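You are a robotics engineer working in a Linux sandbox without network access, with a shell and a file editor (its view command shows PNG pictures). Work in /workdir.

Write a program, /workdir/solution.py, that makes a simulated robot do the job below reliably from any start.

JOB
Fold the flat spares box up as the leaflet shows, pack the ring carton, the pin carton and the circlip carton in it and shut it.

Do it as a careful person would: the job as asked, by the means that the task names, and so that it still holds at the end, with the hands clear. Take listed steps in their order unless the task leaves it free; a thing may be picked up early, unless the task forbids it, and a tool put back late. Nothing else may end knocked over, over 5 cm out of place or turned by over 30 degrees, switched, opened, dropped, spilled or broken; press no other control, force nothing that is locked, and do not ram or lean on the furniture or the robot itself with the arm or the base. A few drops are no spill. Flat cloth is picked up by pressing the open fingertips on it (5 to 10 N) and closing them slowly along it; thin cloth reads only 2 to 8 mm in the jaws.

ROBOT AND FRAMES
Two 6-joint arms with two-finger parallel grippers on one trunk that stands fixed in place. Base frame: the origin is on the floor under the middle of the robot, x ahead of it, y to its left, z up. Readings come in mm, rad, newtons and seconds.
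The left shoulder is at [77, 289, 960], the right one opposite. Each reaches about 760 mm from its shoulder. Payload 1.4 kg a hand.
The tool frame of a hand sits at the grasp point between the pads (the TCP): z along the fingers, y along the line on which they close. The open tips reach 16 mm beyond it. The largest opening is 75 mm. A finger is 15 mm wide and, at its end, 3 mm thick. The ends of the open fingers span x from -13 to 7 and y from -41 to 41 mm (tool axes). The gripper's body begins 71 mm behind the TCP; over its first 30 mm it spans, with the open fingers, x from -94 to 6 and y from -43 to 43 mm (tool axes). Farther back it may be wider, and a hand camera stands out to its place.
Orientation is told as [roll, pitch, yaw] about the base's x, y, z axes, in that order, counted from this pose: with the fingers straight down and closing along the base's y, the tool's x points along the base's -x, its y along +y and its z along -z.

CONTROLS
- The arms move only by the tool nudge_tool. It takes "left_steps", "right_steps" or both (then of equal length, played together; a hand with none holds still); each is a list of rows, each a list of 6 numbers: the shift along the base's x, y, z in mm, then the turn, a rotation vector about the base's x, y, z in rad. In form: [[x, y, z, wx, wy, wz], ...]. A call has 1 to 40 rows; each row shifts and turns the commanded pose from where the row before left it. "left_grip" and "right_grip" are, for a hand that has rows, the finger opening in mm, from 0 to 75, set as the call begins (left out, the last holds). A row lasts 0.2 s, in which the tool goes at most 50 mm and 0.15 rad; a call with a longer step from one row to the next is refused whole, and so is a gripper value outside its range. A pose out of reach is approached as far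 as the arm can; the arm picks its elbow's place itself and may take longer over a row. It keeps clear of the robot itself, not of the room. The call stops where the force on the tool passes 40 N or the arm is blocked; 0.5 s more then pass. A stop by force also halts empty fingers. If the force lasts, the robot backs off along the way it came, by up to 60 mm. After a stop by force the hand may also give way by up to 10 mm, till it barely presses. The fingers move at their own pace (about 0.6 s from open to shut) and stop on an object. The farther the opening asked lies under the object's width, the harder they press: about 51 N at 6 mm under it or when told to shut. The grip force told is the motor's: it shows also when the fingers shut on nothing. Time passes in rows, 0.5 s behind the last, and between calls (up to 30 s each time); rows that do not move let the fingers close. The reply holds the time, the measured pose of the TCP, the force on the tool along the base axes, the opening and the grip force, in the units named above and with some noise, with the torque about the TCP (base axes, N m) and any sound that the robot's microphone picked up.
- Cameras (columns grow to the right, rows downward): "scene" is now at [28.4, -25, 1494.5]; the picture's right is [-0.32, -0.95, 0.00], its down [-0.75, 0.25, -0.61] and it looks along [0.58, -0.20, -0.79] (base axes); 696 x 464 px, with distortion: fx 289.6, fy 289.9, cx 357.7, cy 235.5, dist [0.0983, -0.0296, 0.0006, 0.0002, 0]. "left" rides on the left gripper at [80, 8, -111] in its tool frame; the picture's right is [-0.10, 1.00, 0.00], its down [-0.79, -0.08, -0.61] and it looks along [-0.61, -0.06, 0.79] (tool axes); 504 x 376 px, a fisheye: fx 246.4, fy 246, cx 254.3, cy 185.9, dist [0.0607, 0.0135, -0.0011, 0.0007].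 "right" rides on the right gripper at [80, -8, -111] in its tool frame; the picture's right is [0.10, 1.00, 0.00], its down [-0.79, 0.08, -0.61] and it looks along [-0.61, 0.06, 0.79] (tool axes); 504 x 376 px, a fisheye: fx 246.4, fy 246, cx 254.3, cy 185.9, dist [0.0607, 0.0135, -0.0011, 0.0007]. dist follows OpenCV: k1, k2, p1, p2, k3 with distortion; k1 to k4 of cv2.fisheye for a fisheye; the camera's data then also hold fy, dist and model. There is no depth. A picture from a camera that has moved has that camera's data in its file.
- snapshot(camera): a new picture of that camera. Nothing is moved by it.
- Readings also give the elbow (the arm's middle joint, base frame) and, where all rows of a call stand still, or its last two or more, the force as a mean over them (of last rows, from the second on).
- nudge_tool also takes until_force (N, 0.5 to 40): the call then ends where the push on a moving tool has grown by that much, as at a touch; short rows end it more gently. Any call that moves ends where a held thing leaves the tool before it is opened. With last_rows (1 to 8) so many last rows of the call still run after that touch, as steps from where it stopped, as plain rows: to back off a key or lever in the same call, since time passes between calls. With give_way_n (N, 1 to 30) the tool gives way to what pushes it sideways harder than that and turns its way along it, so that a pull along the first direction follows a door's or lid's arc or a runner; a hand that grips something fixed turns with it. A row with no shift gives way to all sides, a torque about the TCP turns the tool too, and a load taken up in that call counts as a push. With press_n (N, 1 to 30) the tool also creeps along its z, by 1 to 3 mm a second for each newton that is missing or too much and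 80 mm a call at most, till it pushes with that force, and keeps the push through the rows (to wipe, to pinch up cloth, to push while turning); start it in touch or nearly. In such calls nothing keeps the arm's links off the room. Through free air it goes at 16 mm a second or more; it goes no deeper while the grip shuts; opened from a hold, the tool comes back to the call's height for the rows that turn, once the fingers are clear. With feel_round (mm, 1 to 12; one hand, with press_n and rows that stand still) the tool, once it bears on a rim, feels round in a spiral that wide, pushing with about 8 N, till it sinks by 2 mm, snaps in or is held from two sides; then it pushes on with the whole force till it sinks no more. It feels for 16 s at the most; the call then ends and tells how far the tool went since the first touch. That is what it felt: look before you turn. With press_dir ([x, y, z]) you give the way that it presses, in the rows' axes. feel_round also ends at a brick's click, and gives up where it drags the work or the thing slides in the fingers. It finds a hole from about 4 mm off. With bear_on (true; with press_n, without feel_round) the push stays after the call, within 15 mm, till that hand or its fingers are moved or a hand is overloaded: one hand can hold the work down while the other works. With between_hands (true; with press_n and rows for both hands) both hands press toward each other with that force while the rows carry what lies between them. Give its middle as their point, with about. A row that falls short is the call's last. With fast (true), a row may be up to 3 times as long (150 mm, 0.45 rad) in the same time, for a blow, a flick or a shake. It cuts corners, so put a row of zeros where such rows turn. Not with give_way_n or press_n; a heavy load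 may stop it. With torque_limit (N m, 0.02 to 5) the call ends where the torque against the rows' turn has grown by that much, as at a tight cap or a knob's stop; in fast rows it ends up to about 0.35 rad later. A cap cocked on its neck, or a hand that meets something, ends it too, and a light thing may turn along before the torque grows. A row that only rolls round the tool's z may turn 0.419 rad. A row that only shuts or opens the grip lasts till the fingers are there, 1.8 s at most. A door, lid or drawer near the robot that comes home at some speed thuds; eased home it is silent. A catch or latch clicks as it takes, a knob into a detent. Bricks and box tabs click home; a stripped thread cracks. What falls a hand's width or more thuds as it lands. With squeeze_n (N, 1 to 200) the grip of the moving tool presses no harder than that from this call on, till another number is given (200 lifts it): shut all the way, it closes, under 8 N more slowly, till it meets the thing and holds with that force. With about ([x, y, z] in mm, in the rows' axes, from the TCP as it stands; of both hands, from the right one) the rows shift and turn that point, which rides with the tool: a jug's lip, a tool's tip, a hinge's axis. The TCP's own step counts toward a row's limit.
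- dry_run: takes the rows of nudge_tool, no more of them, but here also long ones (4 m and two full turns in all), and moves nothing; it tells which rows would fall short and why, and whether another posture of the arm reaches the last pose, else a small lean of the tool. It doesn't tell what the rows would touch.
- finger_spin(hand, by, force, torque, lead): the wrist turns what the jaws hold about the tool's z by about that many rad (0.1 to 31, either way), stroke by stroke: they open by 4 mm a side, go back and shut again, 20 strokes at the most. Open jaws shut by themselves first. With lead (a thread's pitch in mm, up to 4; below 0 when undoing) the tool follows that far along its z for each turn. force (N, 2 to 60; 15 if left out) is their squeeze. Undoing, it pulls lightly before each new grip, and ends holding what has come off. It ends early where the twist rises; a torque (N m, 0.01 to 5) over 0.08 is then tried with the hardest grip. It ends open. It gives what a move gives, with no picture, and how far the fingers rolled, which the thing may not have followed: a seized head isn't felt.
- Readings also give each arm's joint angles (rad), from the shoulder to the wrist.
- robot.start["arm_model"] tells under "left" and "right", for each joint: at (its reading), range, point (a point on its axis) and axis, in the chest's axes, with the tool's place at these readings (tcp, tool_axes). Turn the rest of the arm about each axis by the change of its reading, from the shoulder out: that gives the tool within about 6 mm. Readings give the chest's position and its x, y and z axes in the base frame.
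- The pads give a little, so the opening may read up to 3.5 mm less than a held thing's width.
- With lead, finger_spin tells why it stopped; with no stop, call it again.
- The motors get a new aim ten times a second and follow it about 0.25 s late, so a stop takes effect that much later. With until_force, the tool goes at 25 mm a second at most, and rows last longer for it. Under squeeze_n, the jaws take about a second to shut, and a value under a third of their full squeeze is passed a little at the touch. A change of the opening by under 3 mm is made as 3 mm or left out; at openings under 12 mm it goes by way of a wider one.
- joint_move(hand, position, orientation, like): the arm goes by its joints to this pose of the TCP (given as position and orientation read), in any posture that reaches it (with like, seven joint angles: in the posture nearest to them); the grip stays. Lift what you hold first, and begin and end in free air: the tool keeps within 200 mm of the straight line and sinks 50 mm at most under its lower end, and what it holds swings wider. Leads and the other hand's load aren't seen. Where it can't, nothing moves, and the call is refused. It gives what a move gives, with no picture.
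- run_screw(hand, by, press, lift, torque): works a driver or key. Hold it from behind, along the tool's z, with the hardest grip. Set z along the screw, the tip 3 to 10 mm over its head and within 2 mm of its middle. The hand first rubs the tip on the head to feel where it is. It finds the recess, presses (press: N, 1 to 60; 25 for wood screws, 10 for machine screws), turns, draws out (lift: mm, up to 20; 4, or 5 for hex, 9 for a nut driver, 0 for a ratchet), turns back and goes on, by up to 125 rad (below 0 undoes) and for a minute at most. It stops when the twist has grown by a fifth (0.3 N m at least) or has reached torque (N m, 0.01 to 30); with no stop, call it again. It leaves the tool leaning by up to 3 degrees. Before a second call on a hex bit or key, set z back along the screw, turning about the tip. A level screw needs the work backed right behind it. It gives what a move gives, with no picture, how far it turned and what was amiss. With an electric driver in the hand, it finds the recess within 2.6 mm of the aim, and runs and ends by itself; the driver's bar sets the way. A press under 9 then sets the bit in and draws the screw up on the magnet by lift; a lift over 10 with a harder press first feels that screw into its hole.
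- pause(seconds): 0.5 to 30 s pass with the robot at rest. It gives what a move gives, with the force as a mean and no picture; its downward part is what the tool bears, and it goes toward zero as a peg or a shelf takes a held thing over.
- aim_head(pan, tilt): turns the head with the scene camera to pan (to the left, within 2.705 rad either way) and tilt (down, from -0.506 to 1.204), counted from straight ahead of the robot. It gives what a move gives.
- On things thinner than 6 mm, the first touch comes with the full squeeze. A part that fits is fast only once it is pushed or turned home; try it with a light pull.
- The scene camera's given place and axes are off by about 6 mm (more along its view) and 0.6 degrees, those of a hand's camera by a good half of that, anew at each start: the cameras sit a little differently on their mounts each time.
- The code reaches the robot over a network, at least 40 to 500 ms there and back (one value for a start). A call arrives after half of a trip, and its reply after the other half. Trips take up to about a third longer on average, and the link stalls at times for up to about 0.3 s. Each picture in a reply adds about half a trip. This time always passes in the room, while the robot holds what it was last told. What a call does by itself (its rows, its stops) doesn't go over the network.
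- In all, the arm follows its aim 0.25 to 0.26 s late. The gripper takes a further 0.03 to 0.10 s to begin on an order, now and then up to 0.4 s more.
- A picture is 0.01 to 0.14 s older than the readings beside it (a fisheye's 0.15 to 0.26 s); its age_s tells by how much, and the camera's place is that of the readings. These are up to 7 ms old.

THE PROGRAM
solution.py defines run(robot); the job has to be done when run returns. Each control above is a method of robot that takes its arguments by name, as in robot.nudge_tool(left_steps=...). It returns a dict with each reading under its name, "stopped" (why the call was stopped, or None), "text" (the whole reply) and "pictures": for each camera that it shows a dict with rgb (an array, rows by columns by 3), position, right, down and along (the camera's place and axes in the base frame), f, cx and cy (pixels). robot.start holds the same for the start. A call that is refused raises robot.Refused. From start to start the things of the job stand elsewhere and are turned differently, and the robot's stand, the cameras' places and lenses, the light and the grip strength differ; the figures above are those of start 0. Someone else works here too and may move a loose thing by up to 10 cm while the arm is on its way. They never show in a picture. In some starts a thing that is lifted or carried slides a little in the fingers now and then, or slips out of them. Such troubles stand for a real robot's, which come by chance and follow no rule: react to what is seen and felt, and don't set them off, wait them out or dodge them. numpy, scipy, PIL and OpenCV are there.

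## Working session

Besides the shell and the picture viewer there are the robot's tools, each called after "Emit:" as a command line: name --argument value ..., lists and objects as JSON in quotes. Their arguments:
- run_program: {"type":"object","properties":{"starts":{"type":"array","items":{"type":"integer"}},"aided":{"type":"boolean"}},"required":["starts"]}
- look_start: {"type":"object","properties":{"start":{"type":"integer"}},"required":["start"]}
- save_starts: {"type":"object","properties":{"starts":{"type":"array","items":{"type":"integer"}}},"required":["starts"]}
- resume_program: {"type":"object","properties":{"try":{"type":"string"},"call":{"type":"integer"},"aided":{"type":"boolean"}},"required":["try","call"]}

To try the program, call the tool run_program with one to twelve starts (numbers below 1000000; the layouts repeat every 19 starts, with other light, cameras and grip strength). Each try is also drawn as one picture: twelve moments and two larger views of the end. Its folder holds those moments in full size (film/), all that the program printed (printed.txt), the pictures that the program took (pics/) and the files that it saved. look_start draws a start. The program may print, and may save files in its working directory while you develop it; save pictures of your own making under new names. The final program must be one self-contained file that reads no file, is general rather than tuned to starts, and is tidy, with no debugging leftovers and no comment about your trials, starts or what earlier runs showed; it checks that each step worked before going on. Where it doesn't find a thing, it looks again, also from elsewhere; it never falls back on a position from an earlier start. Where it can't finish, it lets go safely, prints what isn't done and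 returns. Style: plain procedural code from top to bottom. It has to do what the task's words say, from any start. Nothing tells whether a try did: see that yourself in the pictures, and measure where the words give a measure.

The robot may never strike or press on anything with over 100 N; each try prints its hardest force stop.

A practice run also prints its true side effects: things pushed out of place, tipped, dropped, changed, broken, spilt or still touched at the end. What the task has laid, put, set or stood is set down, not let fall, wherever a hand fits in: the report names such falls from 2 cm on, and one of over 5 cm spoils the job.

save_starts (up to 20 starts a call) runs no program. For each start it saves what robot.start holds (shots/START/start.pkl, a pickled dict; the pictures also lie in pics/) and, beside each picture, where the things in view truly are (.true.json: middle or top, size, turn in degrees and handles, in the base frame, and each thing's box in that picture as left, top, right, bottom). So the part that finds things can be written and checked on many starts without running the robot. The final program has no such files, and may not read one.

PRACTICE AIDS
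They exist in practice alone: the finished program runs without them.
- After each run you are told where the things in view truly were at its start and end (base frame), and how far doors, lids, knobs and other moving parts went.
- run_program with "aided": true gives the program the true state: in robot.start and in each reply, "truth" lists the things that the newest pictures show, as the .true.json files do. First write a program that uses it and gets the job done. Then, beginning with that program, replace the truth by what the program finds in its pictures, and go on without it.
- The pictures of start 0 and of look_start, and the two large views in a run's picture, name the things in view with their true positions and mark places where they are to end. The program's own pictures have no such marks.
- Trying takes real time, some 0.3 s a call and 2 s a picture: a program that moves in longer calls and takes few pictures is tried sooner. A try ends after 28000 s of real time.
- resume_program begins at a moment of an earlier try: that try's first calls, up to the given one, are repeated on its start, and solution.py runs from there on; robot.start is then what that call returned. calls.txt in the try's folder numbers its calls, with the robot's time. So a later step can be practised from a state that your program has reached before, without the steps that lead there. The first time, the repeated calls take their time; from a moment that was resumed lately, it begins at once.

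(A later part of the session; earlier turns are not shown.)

```bash
cd /workdir && cat src/a_base.py src/b_state.py
```

```text
"""Folds a flat mailer box, packs three cartons in it and shuts it.

Lengths are in mm and angles in rad unless a name says otherwise. A pose is a
pair (position, rotation matrix) in the robot's base frame. The box frame has
its origin in the middle of the floor panel, u along the creases of the front
and back walls, v toward the lid and w up.
"""
import re
from types import SimpleNamespace

import cv2
import numpy as np
from scipy.spatial.transform import Rotation

HANDS = ("left", "right")
OTHER = {"left": "right", "right": "left"}
EX, EY, EZ = np.eye(3)
DOWN = np.diag([-1.0, 1.0, -1.0])
DEG = np.pi / 180


class Failed(Exception):
    """A step of the job could not be done."""


# ---------------------------------------------------------------- geometry

def unit(v):
    v = np.asarray(v, float)
    return v / np.maximum(np.linalg.norm(v, axis=-1, keepdims=True), 1e-12)


def turn(rotvec):
    return Rotation.from_rotvec(rotvec).as_matrix()


def turn_between(start, end):
    return Rotation.from_matrix(end @ np.swapaxes(start, -1, -2)).as_rotvec()


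def spin(axis, angle):
    """Rotation matrices about base axis 0, 1 or 2."""
    angle = np.asarray(angle, float)
    i, j = (axis + 1) % 3, (axis + 2) % 3
    m = np.zeros(angle.shape + (3, 3))
    m[..., axis, axis] = 1
    m[..., i, i] = m[..., j, j] = np.cos(angle)
    m[..., j, i] = np.sin(angle)
    m[..., i, j] = -np.sin(angle)
    return m


def place(pose, points):
    return np.asarray(points, float) @ pose[1].T + pose[0]


def local(pose, points):
    return (np.asarray(points, float) - pose[0]) @ pose[1]


def turned(rot, points):
    return np.einsum("...ij,nj->...ni", rot, points)


def heading_of(way):
    return np.arctan2(way[1], way[0])


def between(table, at):
    """Rows of a table at fractional indices."""
    return np.stack([np.interp(at, np.arange(len(table)), column) for column in table.T], -1)


def wrap(angle):
    return (angle + np.pi) % (2 * np.pi) - np.pi


def project(lens, pose, points):
    """Pixels of base-frame points for a camera at pose."""
    q = local(pose, points)
    d = lens["dist"]
    if lens["model"] == "fisheye":
        r = np.hypot(q[..., 0], q[..., 1])
        angle = np.minimum(np.arctan2(r, q[..., 2]), 1.9)
        t = angle ** 2
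        scale = angle * (1 + t * (d[0] + t * (d[1] + t * (d[2] + t * d[3])))) / np.maximum(r, 1e-9)
        x, y = q[..., 0] * scale, q[..., 1] * scale
    else:
        depth = np.maximum(q[..., 2], 1.0)
        a, b = q[..., 0] / depth, q[..., 1] / depth
        t = np.minimum(a * a + b * b, 3.0)
        k = 1 + t * (d[0] + t * (d[1] + t * d[4]))
        x = a * k + 2 * d[2] * a * b + d[3] * (t + 2 * a * a)
        y = b * k + 2 * d[3] * a * b + d[2] * (t + 2 * b * b)
    return np.stack([lens["f"] * x + lens["cx"], lens["fy"] * y + lens["cy"]], -1)


def told_pose(picture):
    u, _, vt = np.linalg.svd(np.array([picture[k] for k in ("right", "down", "along")], float).T)
    return np.array(picture["position"], float), u @ vt


# ---------------------------------------------------------------- the arms

ARM_BASE = {"left": np.array([60.0, 300.0, 960.0]), "right": np.array([60.0, -300.0, 960.0])}
SHOULDER, UPPER_ARM, WRIST_DROP = 20.0, 264.0, 74.0
FOREARM = np.array([245.0, 0.0, 60.0])
WRIST_IN_TOOL = np.array([-44.0, 0.0, -166.3])
JOINT_LOW = np.array([-2.5, -1.536, 0.035, -1.536, -1.536, -2.059])
JOINT_HIGH = np.array([2.5, 2.059, 3.054, 1.536, 1.536, 2.059])
LINK_MASS = np.array([1.3, 0.95, 0.45, 0.4, 0.75])


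def chain(hand, q):
    """Tool position and rotation, and a point on and the axis of each joint."""
    q = np.asarray(q, float)
    yaw = spin(2, q[..., 0])
    fore = q[..., 1] + q[..., 2] - np.pi / 2
    pitch = yaw @ spin(1, fore + q[..., 3] - np.pi / 2)
    side = pitch @ spin(0, q[..., 4])
    rot = side @ spin(2, q[..., 5]) @ DOWN
    shoulder = ARM_BASE[hand] + yaw[..., 0] * SHOULDER
    elbow = shoulder + (yaw @ spin(1, q[..., 1]))[..., 2] * UPPER_ARM
    knuckle = elbow + yaw @ spin(1, fore) @ FOREARM
    wrist = knuckle - pitch[..., 2] * WRIST_DROP
    points = np.stack([ARM_BASE[hand] + 0 * wrist, shoulder, elbow, knuckle, wrist, wrist], -2)
    axes = np.stack([yaw[..., 2], yaw[..., 1], yaw[..., 1], yaw[..., 1], pitch[..., 0], side[..., 2]], -2)
    return wrist - rot @ WRIST_IN_TOOL, rot, points, axes


def solve_joints(hand, position, rot):
    """Joint angles for tool poses, and how far (rad) they stay inside their ranges."""
    wrist = position + rot @ WRIST_IN_TOOL - ARM_BASE[hand]
    q0 = np.arctan2(wrist[..., 1], wrist[..., 0])
    m = spin(2, -q0) @ rot @ DOWN
    q4 = -np.arcsin(np.clip(m[..., 1, 2], -1, 1))
    pitch = np.arctan2(m[..., 0, 2], m[..., 2, 2])
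    q5 = np.arctan2(m[..., 1, 0], m[..., 1, 1])
    r = np.hypot(wrist[..., 0], wrist[..., 1]) - SHOULDER + WRIST_DROP * np.sin(pitch)
    z = wrist[..., 2] + WRIST_DROP * np.cos(pitch)
    fore = np.linalg.norm(FOREARM)
    cos_bend = (r * r + z * z - UPPER_ARM ** 2 - fore ** 2) / (2 * UPPER_ARM * fore)
    bend = np.arccos(np.clip(cos_bend, -1, 1))
    q1 = np.arctan2(r, z) - np.arctan2(fore * np.sin(bend), UPPER_ARM + fore * np.cos(bend))
    q2 = bend + np.arctan2(FOREARM[2], FOREARM[0])
    q = np.stack([q0, q1, q2, pitch - q1 - q2 + np.pi, q4, q5], -1)
    room = np.minimum(q - JOINT_LOW, JOINT_HIGH - q).min(-1)
    return q, np.minimum(room, bend - 0.2 - np.maximum(cos_bend - 1, 0) * 3)


def gravity_load(hand, q):
    """Rough torque (N m) of the arm's weight about each joint."""
    tool, _, points, axes = chain(hand, q)
    ends = np.concatenate([points[..., 1:5, :], (0.75 * points[..., 5, :] + 0.25 * tool)[..., None, :],
                           (0.45 * points[..., 5, :] + 0.55 * tool)[..., None, :]], -2)
    middles = (ends[..., :-1, :] + ends[..., 1:, :]) / 2
    lever = middles[..., None, :, :] - points[..., :, None, :]
    carried = np.arange(1, 6)[None, :] >= np.arange(6)[:, None]
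    moment = (lever * (carried * LINK_MASS)[..., None]).sum(-2)
    return -9.81e-3 * (moment[..., 1] * axes[..., 0] - moment[..., 0] * axes[..., 1])


def twist_matrix(points, axes, at):
    """Shift and turn of the point at for a unit turn about each axis."""
    return np.vstack([np.cross(axes, at - points).T, axes.T])


# The hand, in tool axes. A finger is a claw: rows give z, its x from and to, and its thickness.
FINGER = np.array([[16, -5, 6, 2.5], [8, -11, 6.7, 3.5], [0, -18, 7.3, 6], [-10, -27, 8, 8.5], [-22, -37, 9, 12],
                   [-40, -55, 10.5, 19], [-50, -75, 11.5, 24], [-62, -94, 12, 25]])
TIP = np.array([0.5, 0.0, 16.0])


def finger_points(opening, side):
    z = np.array([16, 12, 8, 4, 0, -5, -10, -16, -22, -28, -34, -40, -45, -50, -56, -62.0])
    back, front, thick = (np.interp(-z, -FINGER[:, 0], FINGER[:, k]) for k in (1, 2, 3))
    return np.array([[x, side * (opening / 2 + y), z[i]] for i in range(len(z))
                     for x in np.linspace(back[i], front[i], 2 + int((front[i] - back[i]) / 25))
                     for y in (0, thick[i])])


def grid_points(xs, ys, zs):
    return np.stack(np.meshgrid(xs, ys, zs), -1).reshape(-1, 3).astype(float)


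PALM = grid_points(np.linspace(-94, 15, 5), np.linspace(-48, 48, 5), [-63, -92])
BARREL = np.array([[-44 + 32 * np.cos(a), 32 * np.sin(a), z]
                   for a in np.arange(8) * np.pi / 4 for z in (-120, -160, -195)])
CAMERA_BODY = np.vstack([grid_points([68, 108], [-25, 25], [-102, -142]), grid_points([15, 40], [-6, 6], [-120])])


def hand_parts(opening):
    return [finger_points(opening, 1), finger_points(opening, -1), PALM, BARREL, CAMERA_BODY]


# ---------------------------------------------------------------- the box

HALF_CARD = 1.5
WALL_U, WALL_V, WALL_H = 96.5, 71.5, 48.1


def mirrored(half):
    return half + [(-u, v) for u, v in half[::-1]]


def box_panels():
    """Name, parent, a point of its crease, the way it extends from there, and its flat outline."""
    panels = [("floor", None, (0, 0), (0, 0), mirrored([(96.5, -71.5), (96.5, 71.5)]))]
    for s, tag in ((-1, "-"), (1, "+")):
        side = [(96.5, -68.3), (144.6, -68.3), (144.6, 68.3), (96.5, 68.3)]
        front = [(99.8, -68.3), (99.8, -126.8), (132, -126.8), (142.7, -107), (142.7, -68.3)]
        back = [(99.8, 68.3), (142.4, 68.3), (142.4, 105), (132.2, 124), (99.8, 124)]
        panels += [("side" + tag, "floor", (s * 96.5, 0), (s, 0), [(s * u, v) for u, v in side]),
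                   ("front ear" + tag, "side" + tag, (0, -68.3), (0, -1), [(s * u, v) for u, v in front]),
                   ("back ear" + tag, "side" + tag, (0, 68.3), (0, 1), [(s * u, v) for u, v in back])]
    panels += [("front", "floor", (0, -71.5), (0, -1), mirrored([(97.8, -119.6), (97.8, -71.5)])),
               ("rim", "front", (0, -119.6), (0, -1), mirrored([(94, -126.6), (94, -119.6)])),
               ("inner", "rim", (0, -126.6), (0, -1), mirrored([(91, -170.6), (94, -126.6)])),
               ("back", "floor", (0, 71.5), (0, 1), mirrored([(96, 71.5), (96, 119.6)])),
               ("lid", "back", (0, 119.6), (0, 1), mirrored([(92, 119.6), (92, 252.6)])),
               ("flap", "lid", (0, 252.6), (0, 1), mirrored([(86, 252.6), (75.5, 292)]))]
    wing = [(92, 127), (104, 130.5), (112, 138.3), (122, 152.3), (131.4, 171), (131.4, 231), (92, 245)]
    for s, tag in ((-1, "-"), (1, "+")):
        panels.append(("wing" + tag, "lid", (s * 92, 0), (s, 0), [(s * u, v) for u, v in wing]))
    names = [p[0] for p in panels]
    made = []
    for name, parent, point, way, outline in panels:
        corners = np.array(outline, float)
        ahead = np.roll(corners, -1, 0) - corners
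        normals = unit(ahead[:, ::-1] * [1, -1])
        normals *= np.sign(((corners - corners.mean(0)) * normals).sum(1))[:, None]
        index, ring = len(made), np.linspace(corners, corners + ahead, 6, endpoint=False, axis=1)
        made.append(SimpleNamespace(
            name=name, parent=names.index(parent) if parent else -1, point=np.array([*point, 0.0]),
            way=np.array([*way, 0.0]), axis=np.cross([*way, 0.0], EZ), corners=corners, normals=normals,
            limits=(corners * normals).sum(1), ring=np.pad(ring.reshape(-1, 2), ((0, 0), (0, 1))),
            line=(made[names.index(parent)].line + [index]) if parent else []))
    return made


PANELS = box_panels()
INDEX = {p.name: i for i, p in enumerate(PANELS)}
TAG = {-1: "-", 1: "+"}
FRONT_PANELS = ("front", "rim", "inner", "front ear-", "front ear+")
LOCKED_PANELS = FRONT_PANELS + ("side-", "side+")
MOVED_BY = np.array([[k in p.line for k in range(1, len(PANELS))] for p in PANELS])


def panel_poses(box, folds):
    """Pose of every panel's flat coordinates; folds has the crease angle of each panel but the floor."""
    poses = [box]
    for panel, angle in zip(PANELS[1:], folds):
        rot = turn(panel.axis * angle)
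        parent = poses[panel.parent]
        poses.append((place(parent, panel.point - rot @ panel.point), parent[1] @ rot))
    return poses


def outside(panel, flat_points):
    """How far points of a panel's plane lie outside its outline (below 0: inside)."""
    beyond = panel.normals @ flat_points[..., :2].reshape(-1, 2).T - panel.limits[:, None]
    return beyond.max(0).reshape(flat_points.shape[:-1])


def panel_distance(panel, pose, points):
    q = local(pose, points)
    return np.sqrt(np.maximum(outside(panel, q), 0) ** 2 + q[..., 2] ** 2) - HALF_CARD


def ray_depths(poses, eye, points, grow=0.0):
    """For each panel, where the rays from eye meet it, as a share of the way to points."""
    depths = np.full((len(PANELS), len(points)), np.inf)
    for k, (panel, pose) in enumerate(zip(PANELS, poses)):
        start = local(pose, eye)
        way = (points - eye) @ pose[1]
        share = -start[2] / np.where(np.abs(way[:, 2]) < 1e-9, 1e-9, way[:, 2])
        hit = (share > 0) & (outside(panel, start + way * share[:, None]) < grow)
        depths[k, hit] = share[hit]
    return depths


def outline_samples(step=5.0):
    """Points on the panels' edges: panel, place, outward normal, and whether the edge is a crease."""
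    rows = []
    for k, panel in enumerate(PANELS):
        for a, b, normal in zip(panel.corners, np.roll(panel.corners, -1, 0), panel.normals):
            length = np.linalg.norm(b - a)
            beyond = (a + b) / 2 + 0.5 * normal
            own = k > 0 and outside(PANELS[panel.parent], beyond) < 0
            if any(c.parent == k and outside(c, beyond) < 0 for c in PANELS) or length < 9:
                continue
            for s in np.linspace(3, length - 3, max(2, int(length / step))):
                p = a + (b - a) * s / length
                if panel.name == "inner" and normal[1] < -0.9:
                    if min(abs(abs(p[0]) - 35.5), abs(abs(p[0]) - 68.5)) < 3:
                        continue
                    p = p - [0, 3.1 * (35.5 < abs(p[0]) < 68.5)]
                rows.append([k, *p, 0, *normal, 0, own])
    rows = np.array(rows)
    return SimpleNamespace(panel=rows[:, 0].astype(int), at=rows[:, 1:4], normal=rows[:, 4:7], crease=rows[:, 7] > 0)


EDGES = outline_samples()

# ---------------------------------------------------------------- what is known
# One Kalman filter holds the box's pose, its crease angles, the head camera's error and, for each
# arm, the errors that lie between its motors' readings and its true hand and camera.

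FOLDS, HEAD = slice(6, 20), slice(20, 26)
STAND = [0, 1, 5]  # the box's x, y and yaw
JOINT_TERMS = 7
ARM_SPREAD = np.concatenate([
    [.015, .015, .015, .04, .04, .04], [.002, .002, .002, .003, .003, .003], [.008] * 6, [.008] * 6,
    [0, .001, .002, .01, .02, .02], [.002, .001, .001, .002, .002, .003], [0, 0, 0, .003, .003, .003],
    [3, 3, 3, .006, .006, .006], [2.5, 2.5, 2.5, .005, .005, .005]]) + 1e-6
ARM = {hand: slice(26 + i * len(ARM_SPREAD), 26 + (i + 1) * len(ARM_SPREAD)) for i, hand in enumerate(HANDS)}
HOME_JOINTS = np.array([0.0, 0.5, 1.6, 0.8, 0.0, 0.0])
TABLE_GUESS = 740.0
JOINT_LAG = np.array([.007, .006, .016, .016, .014, .013])
LAG_PER_LOAD = np.array([0, .0019, 0, .003, 0, 0])
JOINT_STIFFNESS = np.array([80.0, 80.0, 80.0, 10.0, 10.0, 10.0])  # N m per rad between aim and reading
JOINT_FLEX = np.array([.0006, .0006, .0012, .008, .009, .009])     # rad per N m between reading and link


def told_tool(reply, hand):
    rot = Rotation.from_euler("xyz", reply[hand + "_orientation"]).as_matrix() @ DOWN
    return np.array(reply[hand + "_position"], float), rot


def new_job(robot):
    start = robot.start
    spread = np.concatenate([[1, 1, 15, 1e-4, 1e-4, 1e-2], [1e-3] * 14, [4, 4, 6, .008, .008, .008],
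                             ARM_SPREAD, ARM_SPREAD])
    job = SimpleNamespace(robot=robot, x=np.zeros(len(spread)), cov=np.diag(spread ** 2), arms={},
                          cartons={}, packed={}, leaflet=(np.array([3000.0, 0, 0]), np.eye(3)), table=None,
                          footing=None, clicks=0, locked=False, before=np.zeros(len(PANELS) - 1), tried=[],
                          variety=0.0, random=np.random.default_rng(0))
    job.x[2] = TABLE_GUESS + HALF_CARD
    for hand in HANDS:
        tool = told_tool(start, hand)
        camera = told_pose(start["pictures"][hand])
        q = solve_joints(hand, *tool)[0]
        job.arms[hand] = SimpleNamespace(
            q=q, aim=q.copy(), way=np.zeros(6), opening=start[hand + "_grip_width"], lost=0.001,
            mount=(local(tool, camera[0]), tool[1].T @ camera[1]), lag_scale=np.ones(6), holds=None,
            hold_aim=None, gripping=False, asked=75.0, load=None, taken=None)
    return job


def box_pose(x):
    return x[:3].copy(), spin(2, x[5]) @ spin(1, x[4]) @ spin(0, x[3])


def in_box(job, point):
    return place(box_pose(job.x), point)


def box_heading(job, way):
    """Base-frame heading of a level direction of the box frame."""
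    return job.x[5] + heading_of(way)


def table_height(job):
    return job.x[2] - HALF_CARD


def present_panels(job):
    return panel_poses(box_pose(job.x), job.x[FOLDS])


def folded(job, angles):
    """The panels' poses with some creases at other angles."""
    return panel_poses(box_pose(job.x), [angles.get(p.name, now) for p, now in zip(PANELS[1:], job.x[FOLDS])])


def fold(job, name):
    return job.x[FOLDS][INDEX[name] - 1]


def expect(job, name, angle, spread):
    """Tells the filter that a crease has been moved."""
    i = FOLDS.start + INDEX[name] - 1
    job.x[i] = angle
    job.cov[i, :] = job.cov[:, i] = 0
    job.cov[i, i] = spread ** 2


def expect_curl(job, angle, spread):
    """Tells the filter the angle between the front and the inner wall, which the rim's two creases share."""
    share = np.interp(angle, [0, 60 * DEG, np.pi], [0, 52 * DEG, 78 * DEG])
    expect(job, "rim", share, spread)
    expect(job, "inner", angle - share, 4 * DEG)


def crease_spreads(job):
    return np.sqrt(np.diag(job.cov)[FOLDS])


def doubt(job, creases, spread):
    """Tells the filter that creases (panel indices) may have given, but for those that the tabs have locked."""
    i = [FOLDS.start + k - 1 for k in creases if not (job.locked and PANELS[k].name in LOCKED_PANELS)]
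    job.cov[i, i] += spread ** 2


def loosen(job, shift=0.0, folds=0.0):
    """Tells the filter that the box may have slid and its bent creases may have crept."""
    job.cov[STAND, STAND] += (shift * np.array([1, 1, 1 / 120])) ** 2
    doubt(job, 1 + np.flatnonzero(np.abs(job.x[FOLDS]) > 3 * DEG), folds)


def twin(job):
    """A copy of the job whose filter may be changed freely."""
    return SimpleNamespace(**{**vars(job), "x": job.x.copy(), "cov": job.cov.copy()})


def joint_terms(hand, q, way):
    """What each joint's error is made of: a constant, a wandering rest, runout, sag and play."""
    load = gravity_load(hand, q)
    one = np.ones_like(load)
    return np.stack([one, one, np.sin(q - HOME_JOINTS), np.cos(q - HOME_JOINTS) - 1,
                     load - [0, 7, 5, 0.4, 0, 0], way * one, np.tanh(load / 0.05)], -2)


def arm_errors(job, hand):
    values = job.x[ARM[hand]].reshape(-1, 6)
    return values[:JOINT_TERMS], values[JOINT_TERMS], values[JOINT_TERMS + 1]


def true_chain(job, hand, q, way):
    joints, foot, _ = arm_errors(job, hand)
    position, rot, points, axes = chain(hand, q + (joint_terms(hand, q, way) * joints).sum(-2))
    lean = (ARM_BASE[hand] + foot[:3], turn(foot[3:]))
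    return (place(lean, position - ARM_BASE[hand]), lean[1] @ rot,
            place(lean, points - ARM_BASE[hand]), axes @ lean[1].T)


def joint_lag(job, hand, q):
    """How far each joint stays behind its aim through friction."""
    return (JOINT_LAG + LAG_PER_LOAD * np.abs(gravity_load(hand, q))) * job.arms[hand].lag_scale


def joint_strain(job, hand):
    """The torque (N m) with which each joint pushes, beyond what friction explains."""
    arm = job.arms[hand]
    lag = 1.2 * joint_lag(job, hand, arm.q)
    return JOINT_STIFFNESS * (arm.aim - arm.q - np.clip(arm.aim - arm.q, -lag, lag))


def tool_pose(job, hand):
    arm = job.arms[hand]
    return true_chain(job, hand, arm.q - JOINT_FLEX * joint_strain(job, hand), arm.way)[:2]


def tip_place(job, hand, tip=TIP):
    return place(tool_pose(job, hand), tip)


def motor_joints(job, hand, position, rot):
    """The joint readings at which the true hand has these poses, and their room to the joints' ends."""
    joints, foot, _ = arm_errors(job, hand)
    lean = (ARM_BASE[hand] + foot[:3], turn(foot[3:]))
    true, room = solve_joints(hand, local(lean, position) + ARM_BASE[hand], lean[1].T @ rot)
    q = true - joints[0]
    q = true - (joint_terms(hand, q, 0.0) * joints).sum(-2)
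    bend = q[..., 2] - np.arctan2(FOREARM[2], FOREARM[0])
    spare_reach = (UPPER_ARM + np.linalg.norm(FOREARM)) * (np.cos(0.1) - np.cos(bend / 2))
    slack = np.min([np.minimum(q - JOINT_LOW, JOINT_HIGH - q).min(-1), bend - 0.2, spare_reach / 100], 0)
    return q, np.where(room < -0.1, room, slack)


def camera_mount(job, hand):
    mount, error = job.arms[hand].mount, arm_errors(job, hand)[2]
    return mount[0] + error[:3], turn(error[3:]) @ mount[1]


def camera_state(job, name, picture):
    """The camera's true pose, and how a change of the filter's state shifts and turns it."""
    told = told_pose(picture)
    slope = np.zeros((6, len(job.x)))
    if name == "scene":
        error = job.x[HEAD]
        slope[:, HEAD] = np.kron(np.eye(2), told[1])
        return (place(told, error[:3]), told[1] @ turn(error[3:])), slope
    arm = job.arms[name]
    rot = told[1] @ arm.mount[1].T
    q = solve_joints(name, told[0] - rot @ arm.mount[0], rot)[0]
    position, rot, points, axes = true_chain(job, name, q, arm.way)
    mount = camera_mount(job, name)
    eye = place((position, rot), mount[0])
    twist = twist_matrix(points, axes, eye)
    foot = np.hstack([np.eye(6)[:, :3], twist_matrix(ARM_BASE[name], np.eye(3), eye)])
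    slope[:, ARM[name]] = np.hstack([twist * term for term in joint_terms(name, q, arm.way)]
                                    + [foot, np.kron(np.eye(2), rot)])
    return (eye, rot @ mount[1]), slope


def absorb(job, slope, prior, change, posterior):
    """Takes into the filter what a fit found out about the quantities slope @ state."""
    gain = np.linalg.solve(prior, slope @ job.cov).T
    job.x = job.x + gain @ change
    job.cov = job.cov - gain @ (prior - posterior) @ gain.T
    job.cov = (job.cov + job.cov.T) / 2


def take_reply(job, reply):
    job.clicks += sum(line.count("click") for line in reply["text"].splitlines() if line.startswith("heard"))
    for hand in HANDS:
        arm = job.arms[hand]
        q = solve_joints(hand, *told_tool(reply, hand))[0]
        keep = np.exp(-np.linalg.norm(q - arm.q) ** 1.5 / 0.8)
        i = np.arange(6, 12) + ARM[hand].start
        job.x[i] *= keep
        job.cov[i, :] *= keep
        job.cov[:, i] *= keep
        job.cov[i, i] += (1 - keep ** 2) * ARM_SPREAD[6:12] ** 2
        arm.q, arm.opening = q, reply[hand + "_grip_width"]


def arm_shapes(job, hand):
    """Point clouds whose hulls cover the hand and the arm's links."""
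    arm = job.arms[hand]
    position, rot, points, axes = true_chain(job, hand, arm.q, arm.way)
    ball = unit(grid_points([-1, 0, 1], [-1, 0, 1], [-1, 0, 1]))
    links = [np.concatenate([a + (b - a) * s + ball * radius for s in np.linspace(0, 1, 4)])
             for a, b, radius in ((points[0] - [0, 0, 60], points[1], 60), (points[1], points[2], 58),
                                  (points[2], points[3], 62), (points[3], points[4], 62),
                                  (points[4], points[4] + 80 * axes[4], 38))]
    return [place((position, rot), part) for part in hand_parts(arm.opening)] + links
```

```bash
cd /workdir && cat src/e_motion.py src/f_clear.py
```

```text
# ---------------------------------------------------------------- moving

ROW_SHIFT, ROW_TURN = 46.0, 0.14
MOST_LEAD = 84.0  # how far the motors' aim may lie beyond the hand before the arm counts as blocked


def lead_size(leads):
    """A lead counts for more if it is upward."""
    return np.linalg.norm(leads + 20 * EZ, axis=-1)


def lead_joints(job, hand, path):
    """Aims that make the joints follow path in spite of their friction, and the way each last went."""
    arm = job.arms[hand]
    lag = joint_lag(job, hand, path)
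    play = arm_errors(job, hand)[0][5]
    before, way = arm.q + play * arm.way - JOINT_FLEX * joint_strain(job, hand), arm.way.copy()
    aims = []
    for q, dead in zip(path, lag):
        way = np.clip(way + (q - before) / 0.0015, -1, 1)
        aims.append(q + way * (dead - play))
        before = q
    return np.array(aims), way


def rows_for(hand, aims):
    """Splits each step between aims so that no row is too long. Returns the number of rows for each step."""
    position, rot = chain(hand, aims)[:2]
    shift = np.linalg.norm(np.diff(position, axis=0), axis=1)
    angle = np.linalg.norm(turn_between(rot[:-1], rot[1:]), axis=1)
    return np.maximum(np.ceil(np.maximum(shift / ROW_SHIFT, angle / ROW_TURN) * 1.04), 1).astype(int)


def note_short_row(job, aims, text):
    """A row that falls short ends the call, and the robot keeps aiming where that row got to."""
    shorts = {hand: re.search(hand + r" hand out of reach.*?\(row (\d+):.*?short by ([\d.]+) mm", text) for hand in aims}
    last = min((int(short[1]) for short in shorts.values() if short), default=0)
    for hand, some in aims.items():
        arm = job.arms[hand]
        arm.aim, arm.lost = arm.q.copy(), 0.03
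        if 0 < last < len(some):
            length = np.linalg.norm(np.diff(chain(hand, some[last - 1:last + 1])[0], axis=0))
            undone = min(float(shorts[hand][2]) / max(length, 0.1), 1) if shorts[hand] else 0
            arm.aim = between(some, np.array([last - undone]))[0]


def send(job, aims, grips=None, rest=0, **options):
    """Plays joint aims (the same number for each hand named). Returns why it stopped early, or None."""
    aims = {hand: np.vstack([job.arms[hand].aim, a, np.repeat(a[-1:], rest, 0)]) for hand, a in aims.items()}
    parts = np.max([rows_for(hand, a) for hand, a in aims.items()], 0)
    times = np.r_[0, np.concatenate([k + np.arange(1, n + 1) / n for k, n in enumerate(parts)])]
    for first in range(0, len(times) - 1, 40):
        call, played = dict(options), {hand: between(a, times[first:first + 41]) for hand, a in aims.items()}
        for hand, some in played.items():
            position, rot = chain(hand, some)[:2]
            rows = np.hstack([np.diff(position, axis=0), turn_between(rot[:-1], rot[1:])])
            call[hand + "_steps"] = rows.round(6).tolist()
            if first == 0 and grips and grips.get(hand) is not None:
                call[hand + "_grip"] = job.arms[hand].asked = float(grips[hand])
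            job.arms[hand].aim = some[-1]
        reply = job.robot.nudge_tool(**call)
        take_reply(job, reply)
        if reply["stopped"]:
            for arm in job.arms.values():
                arm.aim, arm.lost = arm.q.copy(), 0.03
            return reply["stopped"]
        if "out of reach" in reply["text"]:
            note_short_row(job, played, reply["text"])
            return "out of reach"
    return None


def within_lead(hand, q, aims, offsets, most=MOST_LEAD):
    """The aims with as much of the offsets as keeps them near enough to the joints q."""
    shares = np.linspace(1, 0, 26)[:, None, None]
    sizes = lead_size(chain(hand, aims + shares * offsets)[0] - chain(hand, q)[0])
    return aims + shares[np.argmax((sizes < most) | (shares[..., 0] == 0), 0), 0] * offsets


def follow(job, paths, grips=None, rest=0, free=False, pushes=None, beside=None, surge=0, **options):
    """Moves true hands through poses, one for each row. With free, nothing touches them at the end.

    Till the last rows, the pushes may take a lead that is greater by surge.
    """
    aims, ways, starts = dict(beside or {}), {}, {}
    for hand, (positions, rots) in paths.items():
        q, room = motor_joints(job, hand, positions, rots)
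        if room.min() < min(motor_joints(job, hand, *tool_pose(job, hand))[1], 0) - 0.03:
            raise Failed(f"the {hand} hand cannot reach where it is needed")
        aims[hand], ways[hand] = lead_joints(job, hand, q)
        if pushes and hand in pushes:
            most = MOST_LEAD + surge * np.clip(np.arange(len(q))[::-1] / 3, 0, 1)
            aims[hand] = within_lead(hand, q, aims[hand], push_offset(hand, q, pushes[hand]), most)
        aims[hand] = np.clip(aims[hand], JOINT_LOW + 0.005, JOINT_HIGH - 0.005)
        starts[hand] = np.vstack([job.arms[hand].q, q])
    stopped = send(job, aims, grips, rest, **options)
    for hand in paths:
        job.arms[hand].way = ways[hand]
        if free and not stopped:
            learn_lag(job, hand, starts[hand])
    return stopped


def learn_lag(job, hand, path):
    """After a free move, corrects the aim that the robot is thought to hold, by where the joints came to rest."""
    arm = job.arms[hand]
    went = np.array([(path[-1] - path[k]) * arm.way for k in range(max(len(path) - 4, 0), len(path) - 1)]).max(0)
    clear = went > 0.006 + 2 * (arm.lost > 0.01) * JOINT_LAG
    lag = joint_lag(job, hand, arm.q)
    miss = (arm.aim - arm.q - arm.way * lag) * clear
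    gain = arm.lost ** 2 / (arm.lost ** 2 + 0.003 ** 2)
    arm.aim = arm.aim - gain * miss
    arm.lag_scale = np.clip(arm.lag_scale + 0.08 * (1 - gain) * miss * arm.way / lag, 0.6, 1.6)
    arm.lost = np.hypot(np.sqrt(1 - gain * clear) * arm.lost, 0.0005)


def push_offset(hand, q, pushes):
    """How far beyond q the joints have to be aimed for the fingertips to press with these forces (N).

    Three more columns, if there are any, give a moment (N mm).
    """
    pushes = np.asarray(pushes, float)[..., None, :]
    position, rot, points, axes = chain(hand, q)
    torques = (np.cross(axes, (position + rot @ TIP)[..., None, :] - points) * pushes[..., :3]).sum(-1)
    if pushes.shape[-1] > 3:
        torques = torques + (axes * pushes[..., 3:]).sum(-1)
    return torques / 1000 * (1 / JOINT_STIFFNESS + JOINT_FLEX)


def line(start, end, step=25.0, tip=TIP, rows=None):
    """Poses from start (left out) to end that move the point tip along a straight line."""
    a, b = place(start, tip), place(end, tip)
    rotvec = turn_between(start[1], end[1])
    rows = rows or int(max(np.linalg.norm(b - a) / step, np.linalg.norm(rotvec) / min(step / 220, 0.11))) + 1
    share = np.arange(1, rows + 1)[:, None] / rows
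    rots = turn(share * rotvec) @ start[1]
    return a + share * (b - a) - rots @ tip, rots


def at_tip(point, rot, tip=TIP):
    return np.asarray(point, float) - rot @ tip, rot


def joined(*paths):
    return np.concatenate([p[0] for p in paths]), np.concatenate([p[1] for p in paths])


def settle(job, hand, pose, tip=TIP, within=1.2, tries=4):
    """Corrects a free hand till the point tip is where pose puts it."""
    for _ in range(tries):
        if np.linalg.norm(tip_place(job, hand, tip) - place(pose, tip)) < within:
            break
        follow(job, {hand: line(tool_pose(job, hand), pose, tip=tip, rows=1)}, free=True)


def slide(job, hand, pose, step=25.0, grip=None, tip=TIP, free=True, **options):
    return follow(job, {hand: line(tool_pose(job, hand), pose, step, tip)}, {hand: grip}, free=free, **options)


def through(job, hand, points, rot, tip, forces=None, brace=None, **options):
    """Takes the tool's point tip through points, one for each row, while the holding hand bears the forces brace."""
    points = np.asarray(points, float)
    path = (points - rot @ tip, np.broadcast_to(rot, (len(points), 3, 3)))
    helper, beside = job.arms[OTHER[hand]], {}
    if brace is not None and helper.holds is not None:
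        offsets = push_offset(OTHER[hand], helper.q, np.asarray(brace) * [-0.6, -0.6, 0])
        beside[OTHER[hand]] = within_lead(OTHER[hand], helper.q, helper.hold_aim, offsets, MOST_LEAD + 15)
    if follow(job, {hand: path}, pushes=None if forces is None else {hand: np.asarray(forces)}, beside=beside, **options):
        raise Failed(f"the {hand} hand was stopped at the box")


def wait(job, seconds):
    take_reply(job, job.robot.pause(seconds=seconds))


def shut_jaws(job, hand, squeeze):
    """Grips with a squeeze (N). Returns the opening."""
    arm = job.arms[hand]
    arm.gripping = True
    send(job, {hand: arm.aim[None]}, {hand: 0}, rest=8, squeeze_n=squeeze)
    return arm.opening


def open_jaws(job, hand, opening):
    arm = job.arms[hand]
    for _ in range(3):
        send(job, {hand: arm.aim[None]}, {hand: opening}, rest=2, squeeze_n=200)
        if arm.opening > opening - 6:
            arm.gripping, arm.load = False, None
            return
    raise Failed(f"the {hand} hand does not open")


def tool_choices(toward, tilts, leans, twists, sift=True):
    """Rotations whose fingertips tilt toward a heading and lean across it (degrees)."""
    tilt, lean, twist = grid_points(tilts, leans, twists).T * DEG
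    rots = spin(2, toward) @ spin(1, -tilt) @ spin(0, lean) @ spin(2, twist) @ DOWN
    return rots[rots[:, 2, 2] < -0.62] if sift else rots


def hand_rotation(heading, lean, lean_heading=None):
    """The fingers' tips lean toward lean_heading; upright, the camera looks toward heading."""
    lean_heading = heading if lean_heading is None else lean_heading
    return spin(2, lean_heading) @ spin(1, -np.asarray(lean)) @ spin(2, heading - np.asarray(lean_heading)) @ DOWN


def bearing(hand, point):
    return heading_of(point[:2] - ARM_BASE[hand][:2])


def park_pose(hand):
    side = np.sign(ARM_BASE[hand][1])
    return np.array([310.0, side * 380, 1040.0]), hand_rotation(side * 0.3, 0.33)


# ---------------------------------------------------------------- keeping clear

FINGER_BALLS = np.array([[x, y, z, r] for xs, y, z, r in (
    ((-4, 3), 1.4, 13, 3), ((-8.5, -2.5, 3.5), 1.9, 7, 3.5), ((-13.5, -5.5, 3), 3, 0, 4.5),
    ((-20.5, -9, 2.5), 4.2, -9, 5.5), ((-28, -13, 2), 5.8, -20, 7), ((-39.5, -19.5, 0.5), 8.3, -34, 9.5),
    ((-63, -42, -21, -1.5), 12, -51, 13), ((-81,), 13, -68, 14)) for x in xs])
BODY_BALLS = np.array([[x, y, -79, 18] for x in (-78, -52, -26, -1) for y in (-31, 0, 31)]
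                      + [[-44, 0, z, 36] for z in (-115, -150, -180)]
                      + [[88, 0, -122, 32], [50, 0, -120, 13], [22, 0, -120, 16]])
# Rows: the joint at which a link begins, a share of its length, the radius, and a shift along the wrist's axis.
LINK_BALLS = np.array([[3, 1, 32, 85], [3, 1, 33, 45], [3, 0.5, 42, 0], [3, 0, 45, 0], [2, 0.85, 42, 0],
                       [2, 0.65, 45, 0], [2, 0.45, 50, 0], [2, 0.22, 60, 0], [2, 0, 68, 0], [1, 0.7, 48, 0],
                       [1, 0.45, 48, 0]])
RADII = np.concatenate([FINGER_BALLS[:, 3], FINGER_BALLS[:, 3], BODY_BALLS[:, 3], LINK_BALLS[:, 2]])
FINGER_SIDE = np.repeat([1, -1, 0], [len(FINGER_BALLS)] * 2 + [len(BODY_BALLS) + len(LINK_BALLS)])
NEAR_TIP = np.concatenate([FINGER_BALLS[:, 2] > -12] * 2 + [np.zeros(len(BODY_BALLS) + len(LINK_BALLS), bool)])
CAMERA_BALL = 2 * len(FINGER_BALLS) + len(BODY_BALLS) - 3
COARSE = ~NEAR_TIP | (RADII == 4.5)
SHELF_POSE, SHELF_HALF = (np.array([0.0, 0.0, 852.0]), np.eye(3)), np.array([168.0, 425.0, 28.0])
COLUMN_RADIUS, ARM_FOOT_RADIUS = 86.0, 46.0
WIDE, PINCH_OPENING, CARRY_HEIGHT = 75.0, 38.0, 70.0


def arm_balls(hand, q, position, rot, opening):
    """Middles of the balls that cover a hand at these poses, and its arm."""
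    fingers = [FINGER_BALLS[:, :3] * [1, side, 1] for side in (1, -1)]
    spread = (rot[..., 1] * np.asarray(opening)[..., None] / 2)[..., None, :] * FINGER_SIDE[:-len(LINK_BALLS), None]
    points, axes = chain(hand, q)[2:]
    first, share = LINK_BALLS[:, 0].astype(int), LINK_BALLS[:, 1:2]
    links = points[..., first, :] * (1 - share) + points[..., first + 1, :] * share + axes[..., 4:5, :] * LINK_BALLS[:, 3:]
    return np.concatenate([position[..., None, :] + spread + turned(rot, np.vstack(fingers + [BODY_BALLS[:, :3]])), links], -2)


def present_balls(job, hand):
    arm = job.arms[hand]
    return arm_balls(hand, arm.q, *tool_pose(job, hand), arm.opening)


def shelf_gaps(balls):
    """Each ball's distance from the robot's shelf and from the arms' feet on it."""
    x, y, z = np.moveaxis(np.abs(balls) - ARM_BASE["left"], -1, 0)
    feet = np.linalg.norm([x, y, np.maximum(np.abs(z + 30) - 50, 0)], axis=0) - ARM_FOOT_RADIUS
    gaps = np.minimum(block_gaps(SHELF_POSE, SHELF_HALF, balls), feet) - RADII - 6
    gaps[..., -2:] = np.inf
    return gaps


def room_gaps(job, balls):
    """Each ball's distance from the table, the robot's shelf, the leaflet and the loose cartons."""
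    gaps = np.minimum(shelf_gaps(balls) + RADII, thing_gaps(job, balls, 10))
    own_arm = np.linalg.norm(balls[..., -6:, :] - balls[..., CAMERA_BALL, None, :], axis=-1) - RADII[-6:]
    gaps[..., CAMERA_BALL] = np.minimum(gaps[..., CAMERA_BALL], own_arm.min(-1, initial=999))
    return np.minimum(gaps, np.where(NEAR_TIP, np.inf, balls[..., 2] - job.x[2] - HALF_CARD)) - RADII


def card_gaps(poses, balls, touched=(), touching=NEAR_TIP):
    """Each ball's distance from the raised panels. Balls marked in touching may meet the touched ones;
    a name with ~ before it is left out altogether."""
    gaps = np.full(balls.shape[:-1], 99.0)
    heights = balls[..., 2] - RADII
    for panel, pose in zip(PANELS, poses):
        top = (panel.corners @ pose[1][2, :2]).max() + pose[0][2]
        if top > poses[0][0][2] + 2 and "~" + panel.name not in touched:
            near = (heights < top + 25) & ~(touching & (panel.name in touched))
            gaps[near] = np.minimum(gaps[near], panel_distance(panel, pose, balls[near]))
    return np.where(gaps < 99, gaps - RADII, gaps)


def arms_gap(balls, others):
    """Least distance of each set of balls from the sets of the other arm."""
    a = balls[..., COARSE, :].astype(np.float32)
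    b = others[..., COARSE, :].reshape(-1, 3).astype(np.float32)
    squares = (a * a).sum(-1)[..., None] + (b * b).sum(-1) - 2 * a @ b.T
    gaps = np.sqrt(np.maximum(squares, 0)) - np.resize(RADII[COARSE], len(b)).astype(np.float32)
    return (gaps.min(-1) - RADII[COARSE]).min(-1)


def crowding(gap, least, ample):
    """A cost that is 0 for an ample gap, 1 for the least that will do, and soon far more below it."""
    short = np.maximum(ample - gap, 0) / (ample - least)
    return short ** 2 + 30 * np.maximum(short - 1, 0)


def aimed_balls(hand, q, forces, opening):
    """The balls where the motors aim while they push, which the robot keeps clear of itself, and the joints' room."""
    aims = q + push_offset(hand, q, forces)
    return arm_balls(hand, aims, *chain(hand, aims)[:2], opening), np.minimum(aims - JOINT_LOW, JOINT_HIGH - aims).min(-1)


def path_costs(job, hand, positions, rots, opening, stages, forces, touched=(), touching=NEAR_TIP):
    """Rates candidate paths (first axis). stages has the panels' poses at each step (second axis)."""
    q, room = motor_joints(job, hand, positions, rots)
    costs = crowding(room.min(1), 0.06, 0.35) + 40 * (np.abs(np.diff(q, axis=1)) > 1.2).any((1, 2))
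    keep = np.flatnonzero(costs < 6)
    balls = arm_balls(hand, q[keep], positions[keep], rots[keep], opening)
    gaps = room_gaps(job, balls)
    for k, poses in enumerate(stages):
        gaps[:, k] = np.minimum(gaps[:, k], card_gaps(poses, balls[:, k], touched, touching))
    costs = costs[keep] + crowding((gaps / np.where(FINGER_SIDE != 0, 1.0, 2.0)).min((1, 2), initial=99), 3, 10)
    keep, balls, costs = keep[costs < 8], balls[costs < 8], costs[costs < 8]
    aimed, room = aimed_balls(hand, q[keep], np.broadcast_to(forces, q.shape[:2] + np.shape(forces)[-1:])[keep], opening)
    costs += crowding(room.min(1), 0.03, 0.12) + crowding(shelf_gaps(aimed).min((1, 2), initial=99), 6, 22)
    costs += crowding(MOST_LEAD - lead_size(aimed[..., 0, :] - balls[..., 0, :]).max(1, initial=0), -8, 20)
    costs += job.variety * job.random.random(len(costs))
    return SimpleNamespace(keep=keep, costs=costs, balls=balls, aimed=aimed)


def hand_gaps(job, hand, q, opening, poses):
    """The balls of a free hand at these joint positions, and its clearance at each."""
    position, rot = true_chain(job, hand, q, 0.0)[:2]
    balls = arm_balls(hand, q, position, rot, opening)
    gaps = np.minimum(room_gaps(job, balls), card_gaps(poses, balls)).min(1)
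    gaps = np.minimum(gaps, (balls[:, NEAR_TIP, 2].min(1) - table_height(job) - 6))
    if job.arms[hand].load is not None:
        load = position[:, None] + turned(rot, job.arms[hand].load)
        apart = [panel_distance(panel, pose, load) for panel, pose in zip(PANELS, poses)]
        gaps = np.minimum(gaps, np.min(apart + [thing_gaps(job, load), load[..., 2] - table_height(job)], (0, 2)))
    other = job.arms[OTHER[hand]]
    aimed = aimed_balls(OTHER[hand], other.aim, np.zeros(3), other.opening)[0]
    return balls, np.minimum(gaps, arms_gap(balls, np.array([present_balls(job, OTHER[hand]), aimed])) - 12)


def random_step(job, hand, q):
    """Joint positions near q, more often higher up and nearer to where the hand parks."""
    random = job.random
    position, rot = true_chain(job, hand, q, 0.0)[:2]
    home = motor_joints(job, hand, *park_pose(hand))[0]
    way = (EZ * random.uniform(0.2, 1) + unit((ARM_BASE[hand] - position) * [1, 1, 0]) * random.uniform(0, 0.7)
           + random.normal(0, 0.35, 3) * [1, 1, 0])
    step, room = motor_joints(job, hand, position + random.uniform(20, 110) * way, rot)
    if room < 0.1 or random.random() < 0.3:
        step = q + (home - q) * random.uniform(0, 0.5, 6) + random.normal(0, 0.08, 6) - [0, 0.1, 0, 0, 0, 0]
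    return np.clip(step, JOINT_LOW + [0.1, 0.1, 0.45, 0.1, 0.1, 0.1], JOINT_HIGH - 0.1)


def find_route(job, hand, goal, opening, detour):
    """Joint positions through which the hand gets clear of everything to the joints goal."""
    start, poses = job.arms[hand].q, present_panels(job)
    ends, end_gaps = hand_gaps(job, hand, np.array([start, goal]), opening, poses)

    def clear(a, b, slack):
        balls, gaps = hand_gaps(job, hand, np.linspace(a, b, int(np.abs(b - a).max() / 0.04) + 2), opening, poses)
        need = np.linalg.norm(balls[:, None] - ends, axis=-1).max(-1) * 0.2 + np.minimum(end_gaps, 15) - 3
        return (gaps >= np.minimum(need.min(1), 18) - slack).all()

    trees, route = ([[start]], [[goal]]), [start, goal]
    for attempt in range(1200):
        slack = attempt / 100
        if attempt == 0 and not detour and clear(start, goal, slack):
            break
        tree, other = trees[attempt % 2], trees[1 - attempt % 2]
        branch = tree[job.random.integers(len(tree))]
        step = random_step(job, hand, branch[-1])
        if clear(branch[-1], step, slack):
            tree.append(branch + [step])
            meeting = other[job.random.integers(len(other) // 2, len(other))]
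            if clear(step, meeting[-1], slack):
                route = (tree[-1] + meeting[::-1])[::1 - 2 * (attempt % 2)]
                break
    else:
        raise Failed(f"no clear way was found for the {hand} hand")
    short = [0, 1] if detour else [0]
    while short[-1] < len(route) - 1:
        short.append(next((k for k in range(len(route) - 1, short[-1] + 1, -1)
                           if clear(route[short[-1]], route[k], slack)), short[-1] + 1))
    return [route[k] for k in short]


def route_poses(job, hand, route):
    """Poses along a route of joint positions, one for each row, that slow down toward its end."""
    fine = np.concatenate([np.linspace(a, b, 30) for a, b in zip(route, route[1:])])
    tips = chain(hand, fine)[0]
    length = np.r_[0, np.cumsum(np.maximum(np.abs(np.diff(fine, axis=0)).max(1) / 0.1,
                                           np.linalg.norm(np.diff(tips, axis=0), axis=1) / 34) + 1e-6)]
    share = np.sin(np.linspace(0, 1.25, int(length[-1] * 1.2) + 3)[1:]) / np.sin(1.25)
    q = np.stack([np.interp(share * length[-1], length, fine[:, j]) for j in range(6)], 1)
    return true_chain(job, hand, q, 0.0)[:2]


def travel(job, hand, pose, grip=None):
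    """Takes a free hand to a pose by a clear route, and by another if the robot declines the first."""
    goal, room = motor_joints(job, hand, *pose)
    if room < -0.03 or (leaflet_gaps(job, arm_balls(hand, goal, *pose, 0)) < RADII).any():
        raise Failed(f"the {hand} hand cannot reach where it is needed")
    for attempt in range(3):
        opening = job.arms[hand].opening
        route = find_route(job, hand, goal, opening if grip is None else max(grip, opening), attempt)
        stopped = follow(job, {hand: route_poses(job, hand, route)}, {hand: grip}, free=True)
        if not stopped:
            return
        if stopped != "out of reach":
            break
    raise Failed(f"the {hand} hand was stopped on its way")


def stand_off(job, hand, distance=30.0):
    """Lets go, and draws a hand back from what it touches."""
    arm = job.arms[hand]
    position, rot = tool_pose(job, hand)
    ways = [EZ - 0.6 * rot[:, 2], EZ + unit((ARM_BASE[hand] - position) * [1, 1, 0]), -rot[:, 2]]
    if arm.gripping or arm.opening > arm.asked + 3:
        send(job, {hand: arm.q[None]}, rest=1)
        open_jaws(job, hand, min(max(PINCH_OPENING, arm.opening + 12), WIDE))
        ways, distance = ways[-1:] + ways, max(distance, 45)
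    arm.holds = None
    for way in ways:
        path = line(tool_pose(job, hand), (position + distance * unit(way), rot), 12)
        room = motor_joints(job, hand, *path)[1]
        if room[-1] > 0 and room.min() > -0.03:
            follow(job, {hand: path}, free=True)
            return


def park(job, hand):
    if job.arms[hand].holds is not None:
        stand_off(job, hand)
    if np.linalg.norm(tool_pose(job, hand)[0] - park_pose(hand)[0]) > 40:
        travel(job, hand, park_pose(hand))
```

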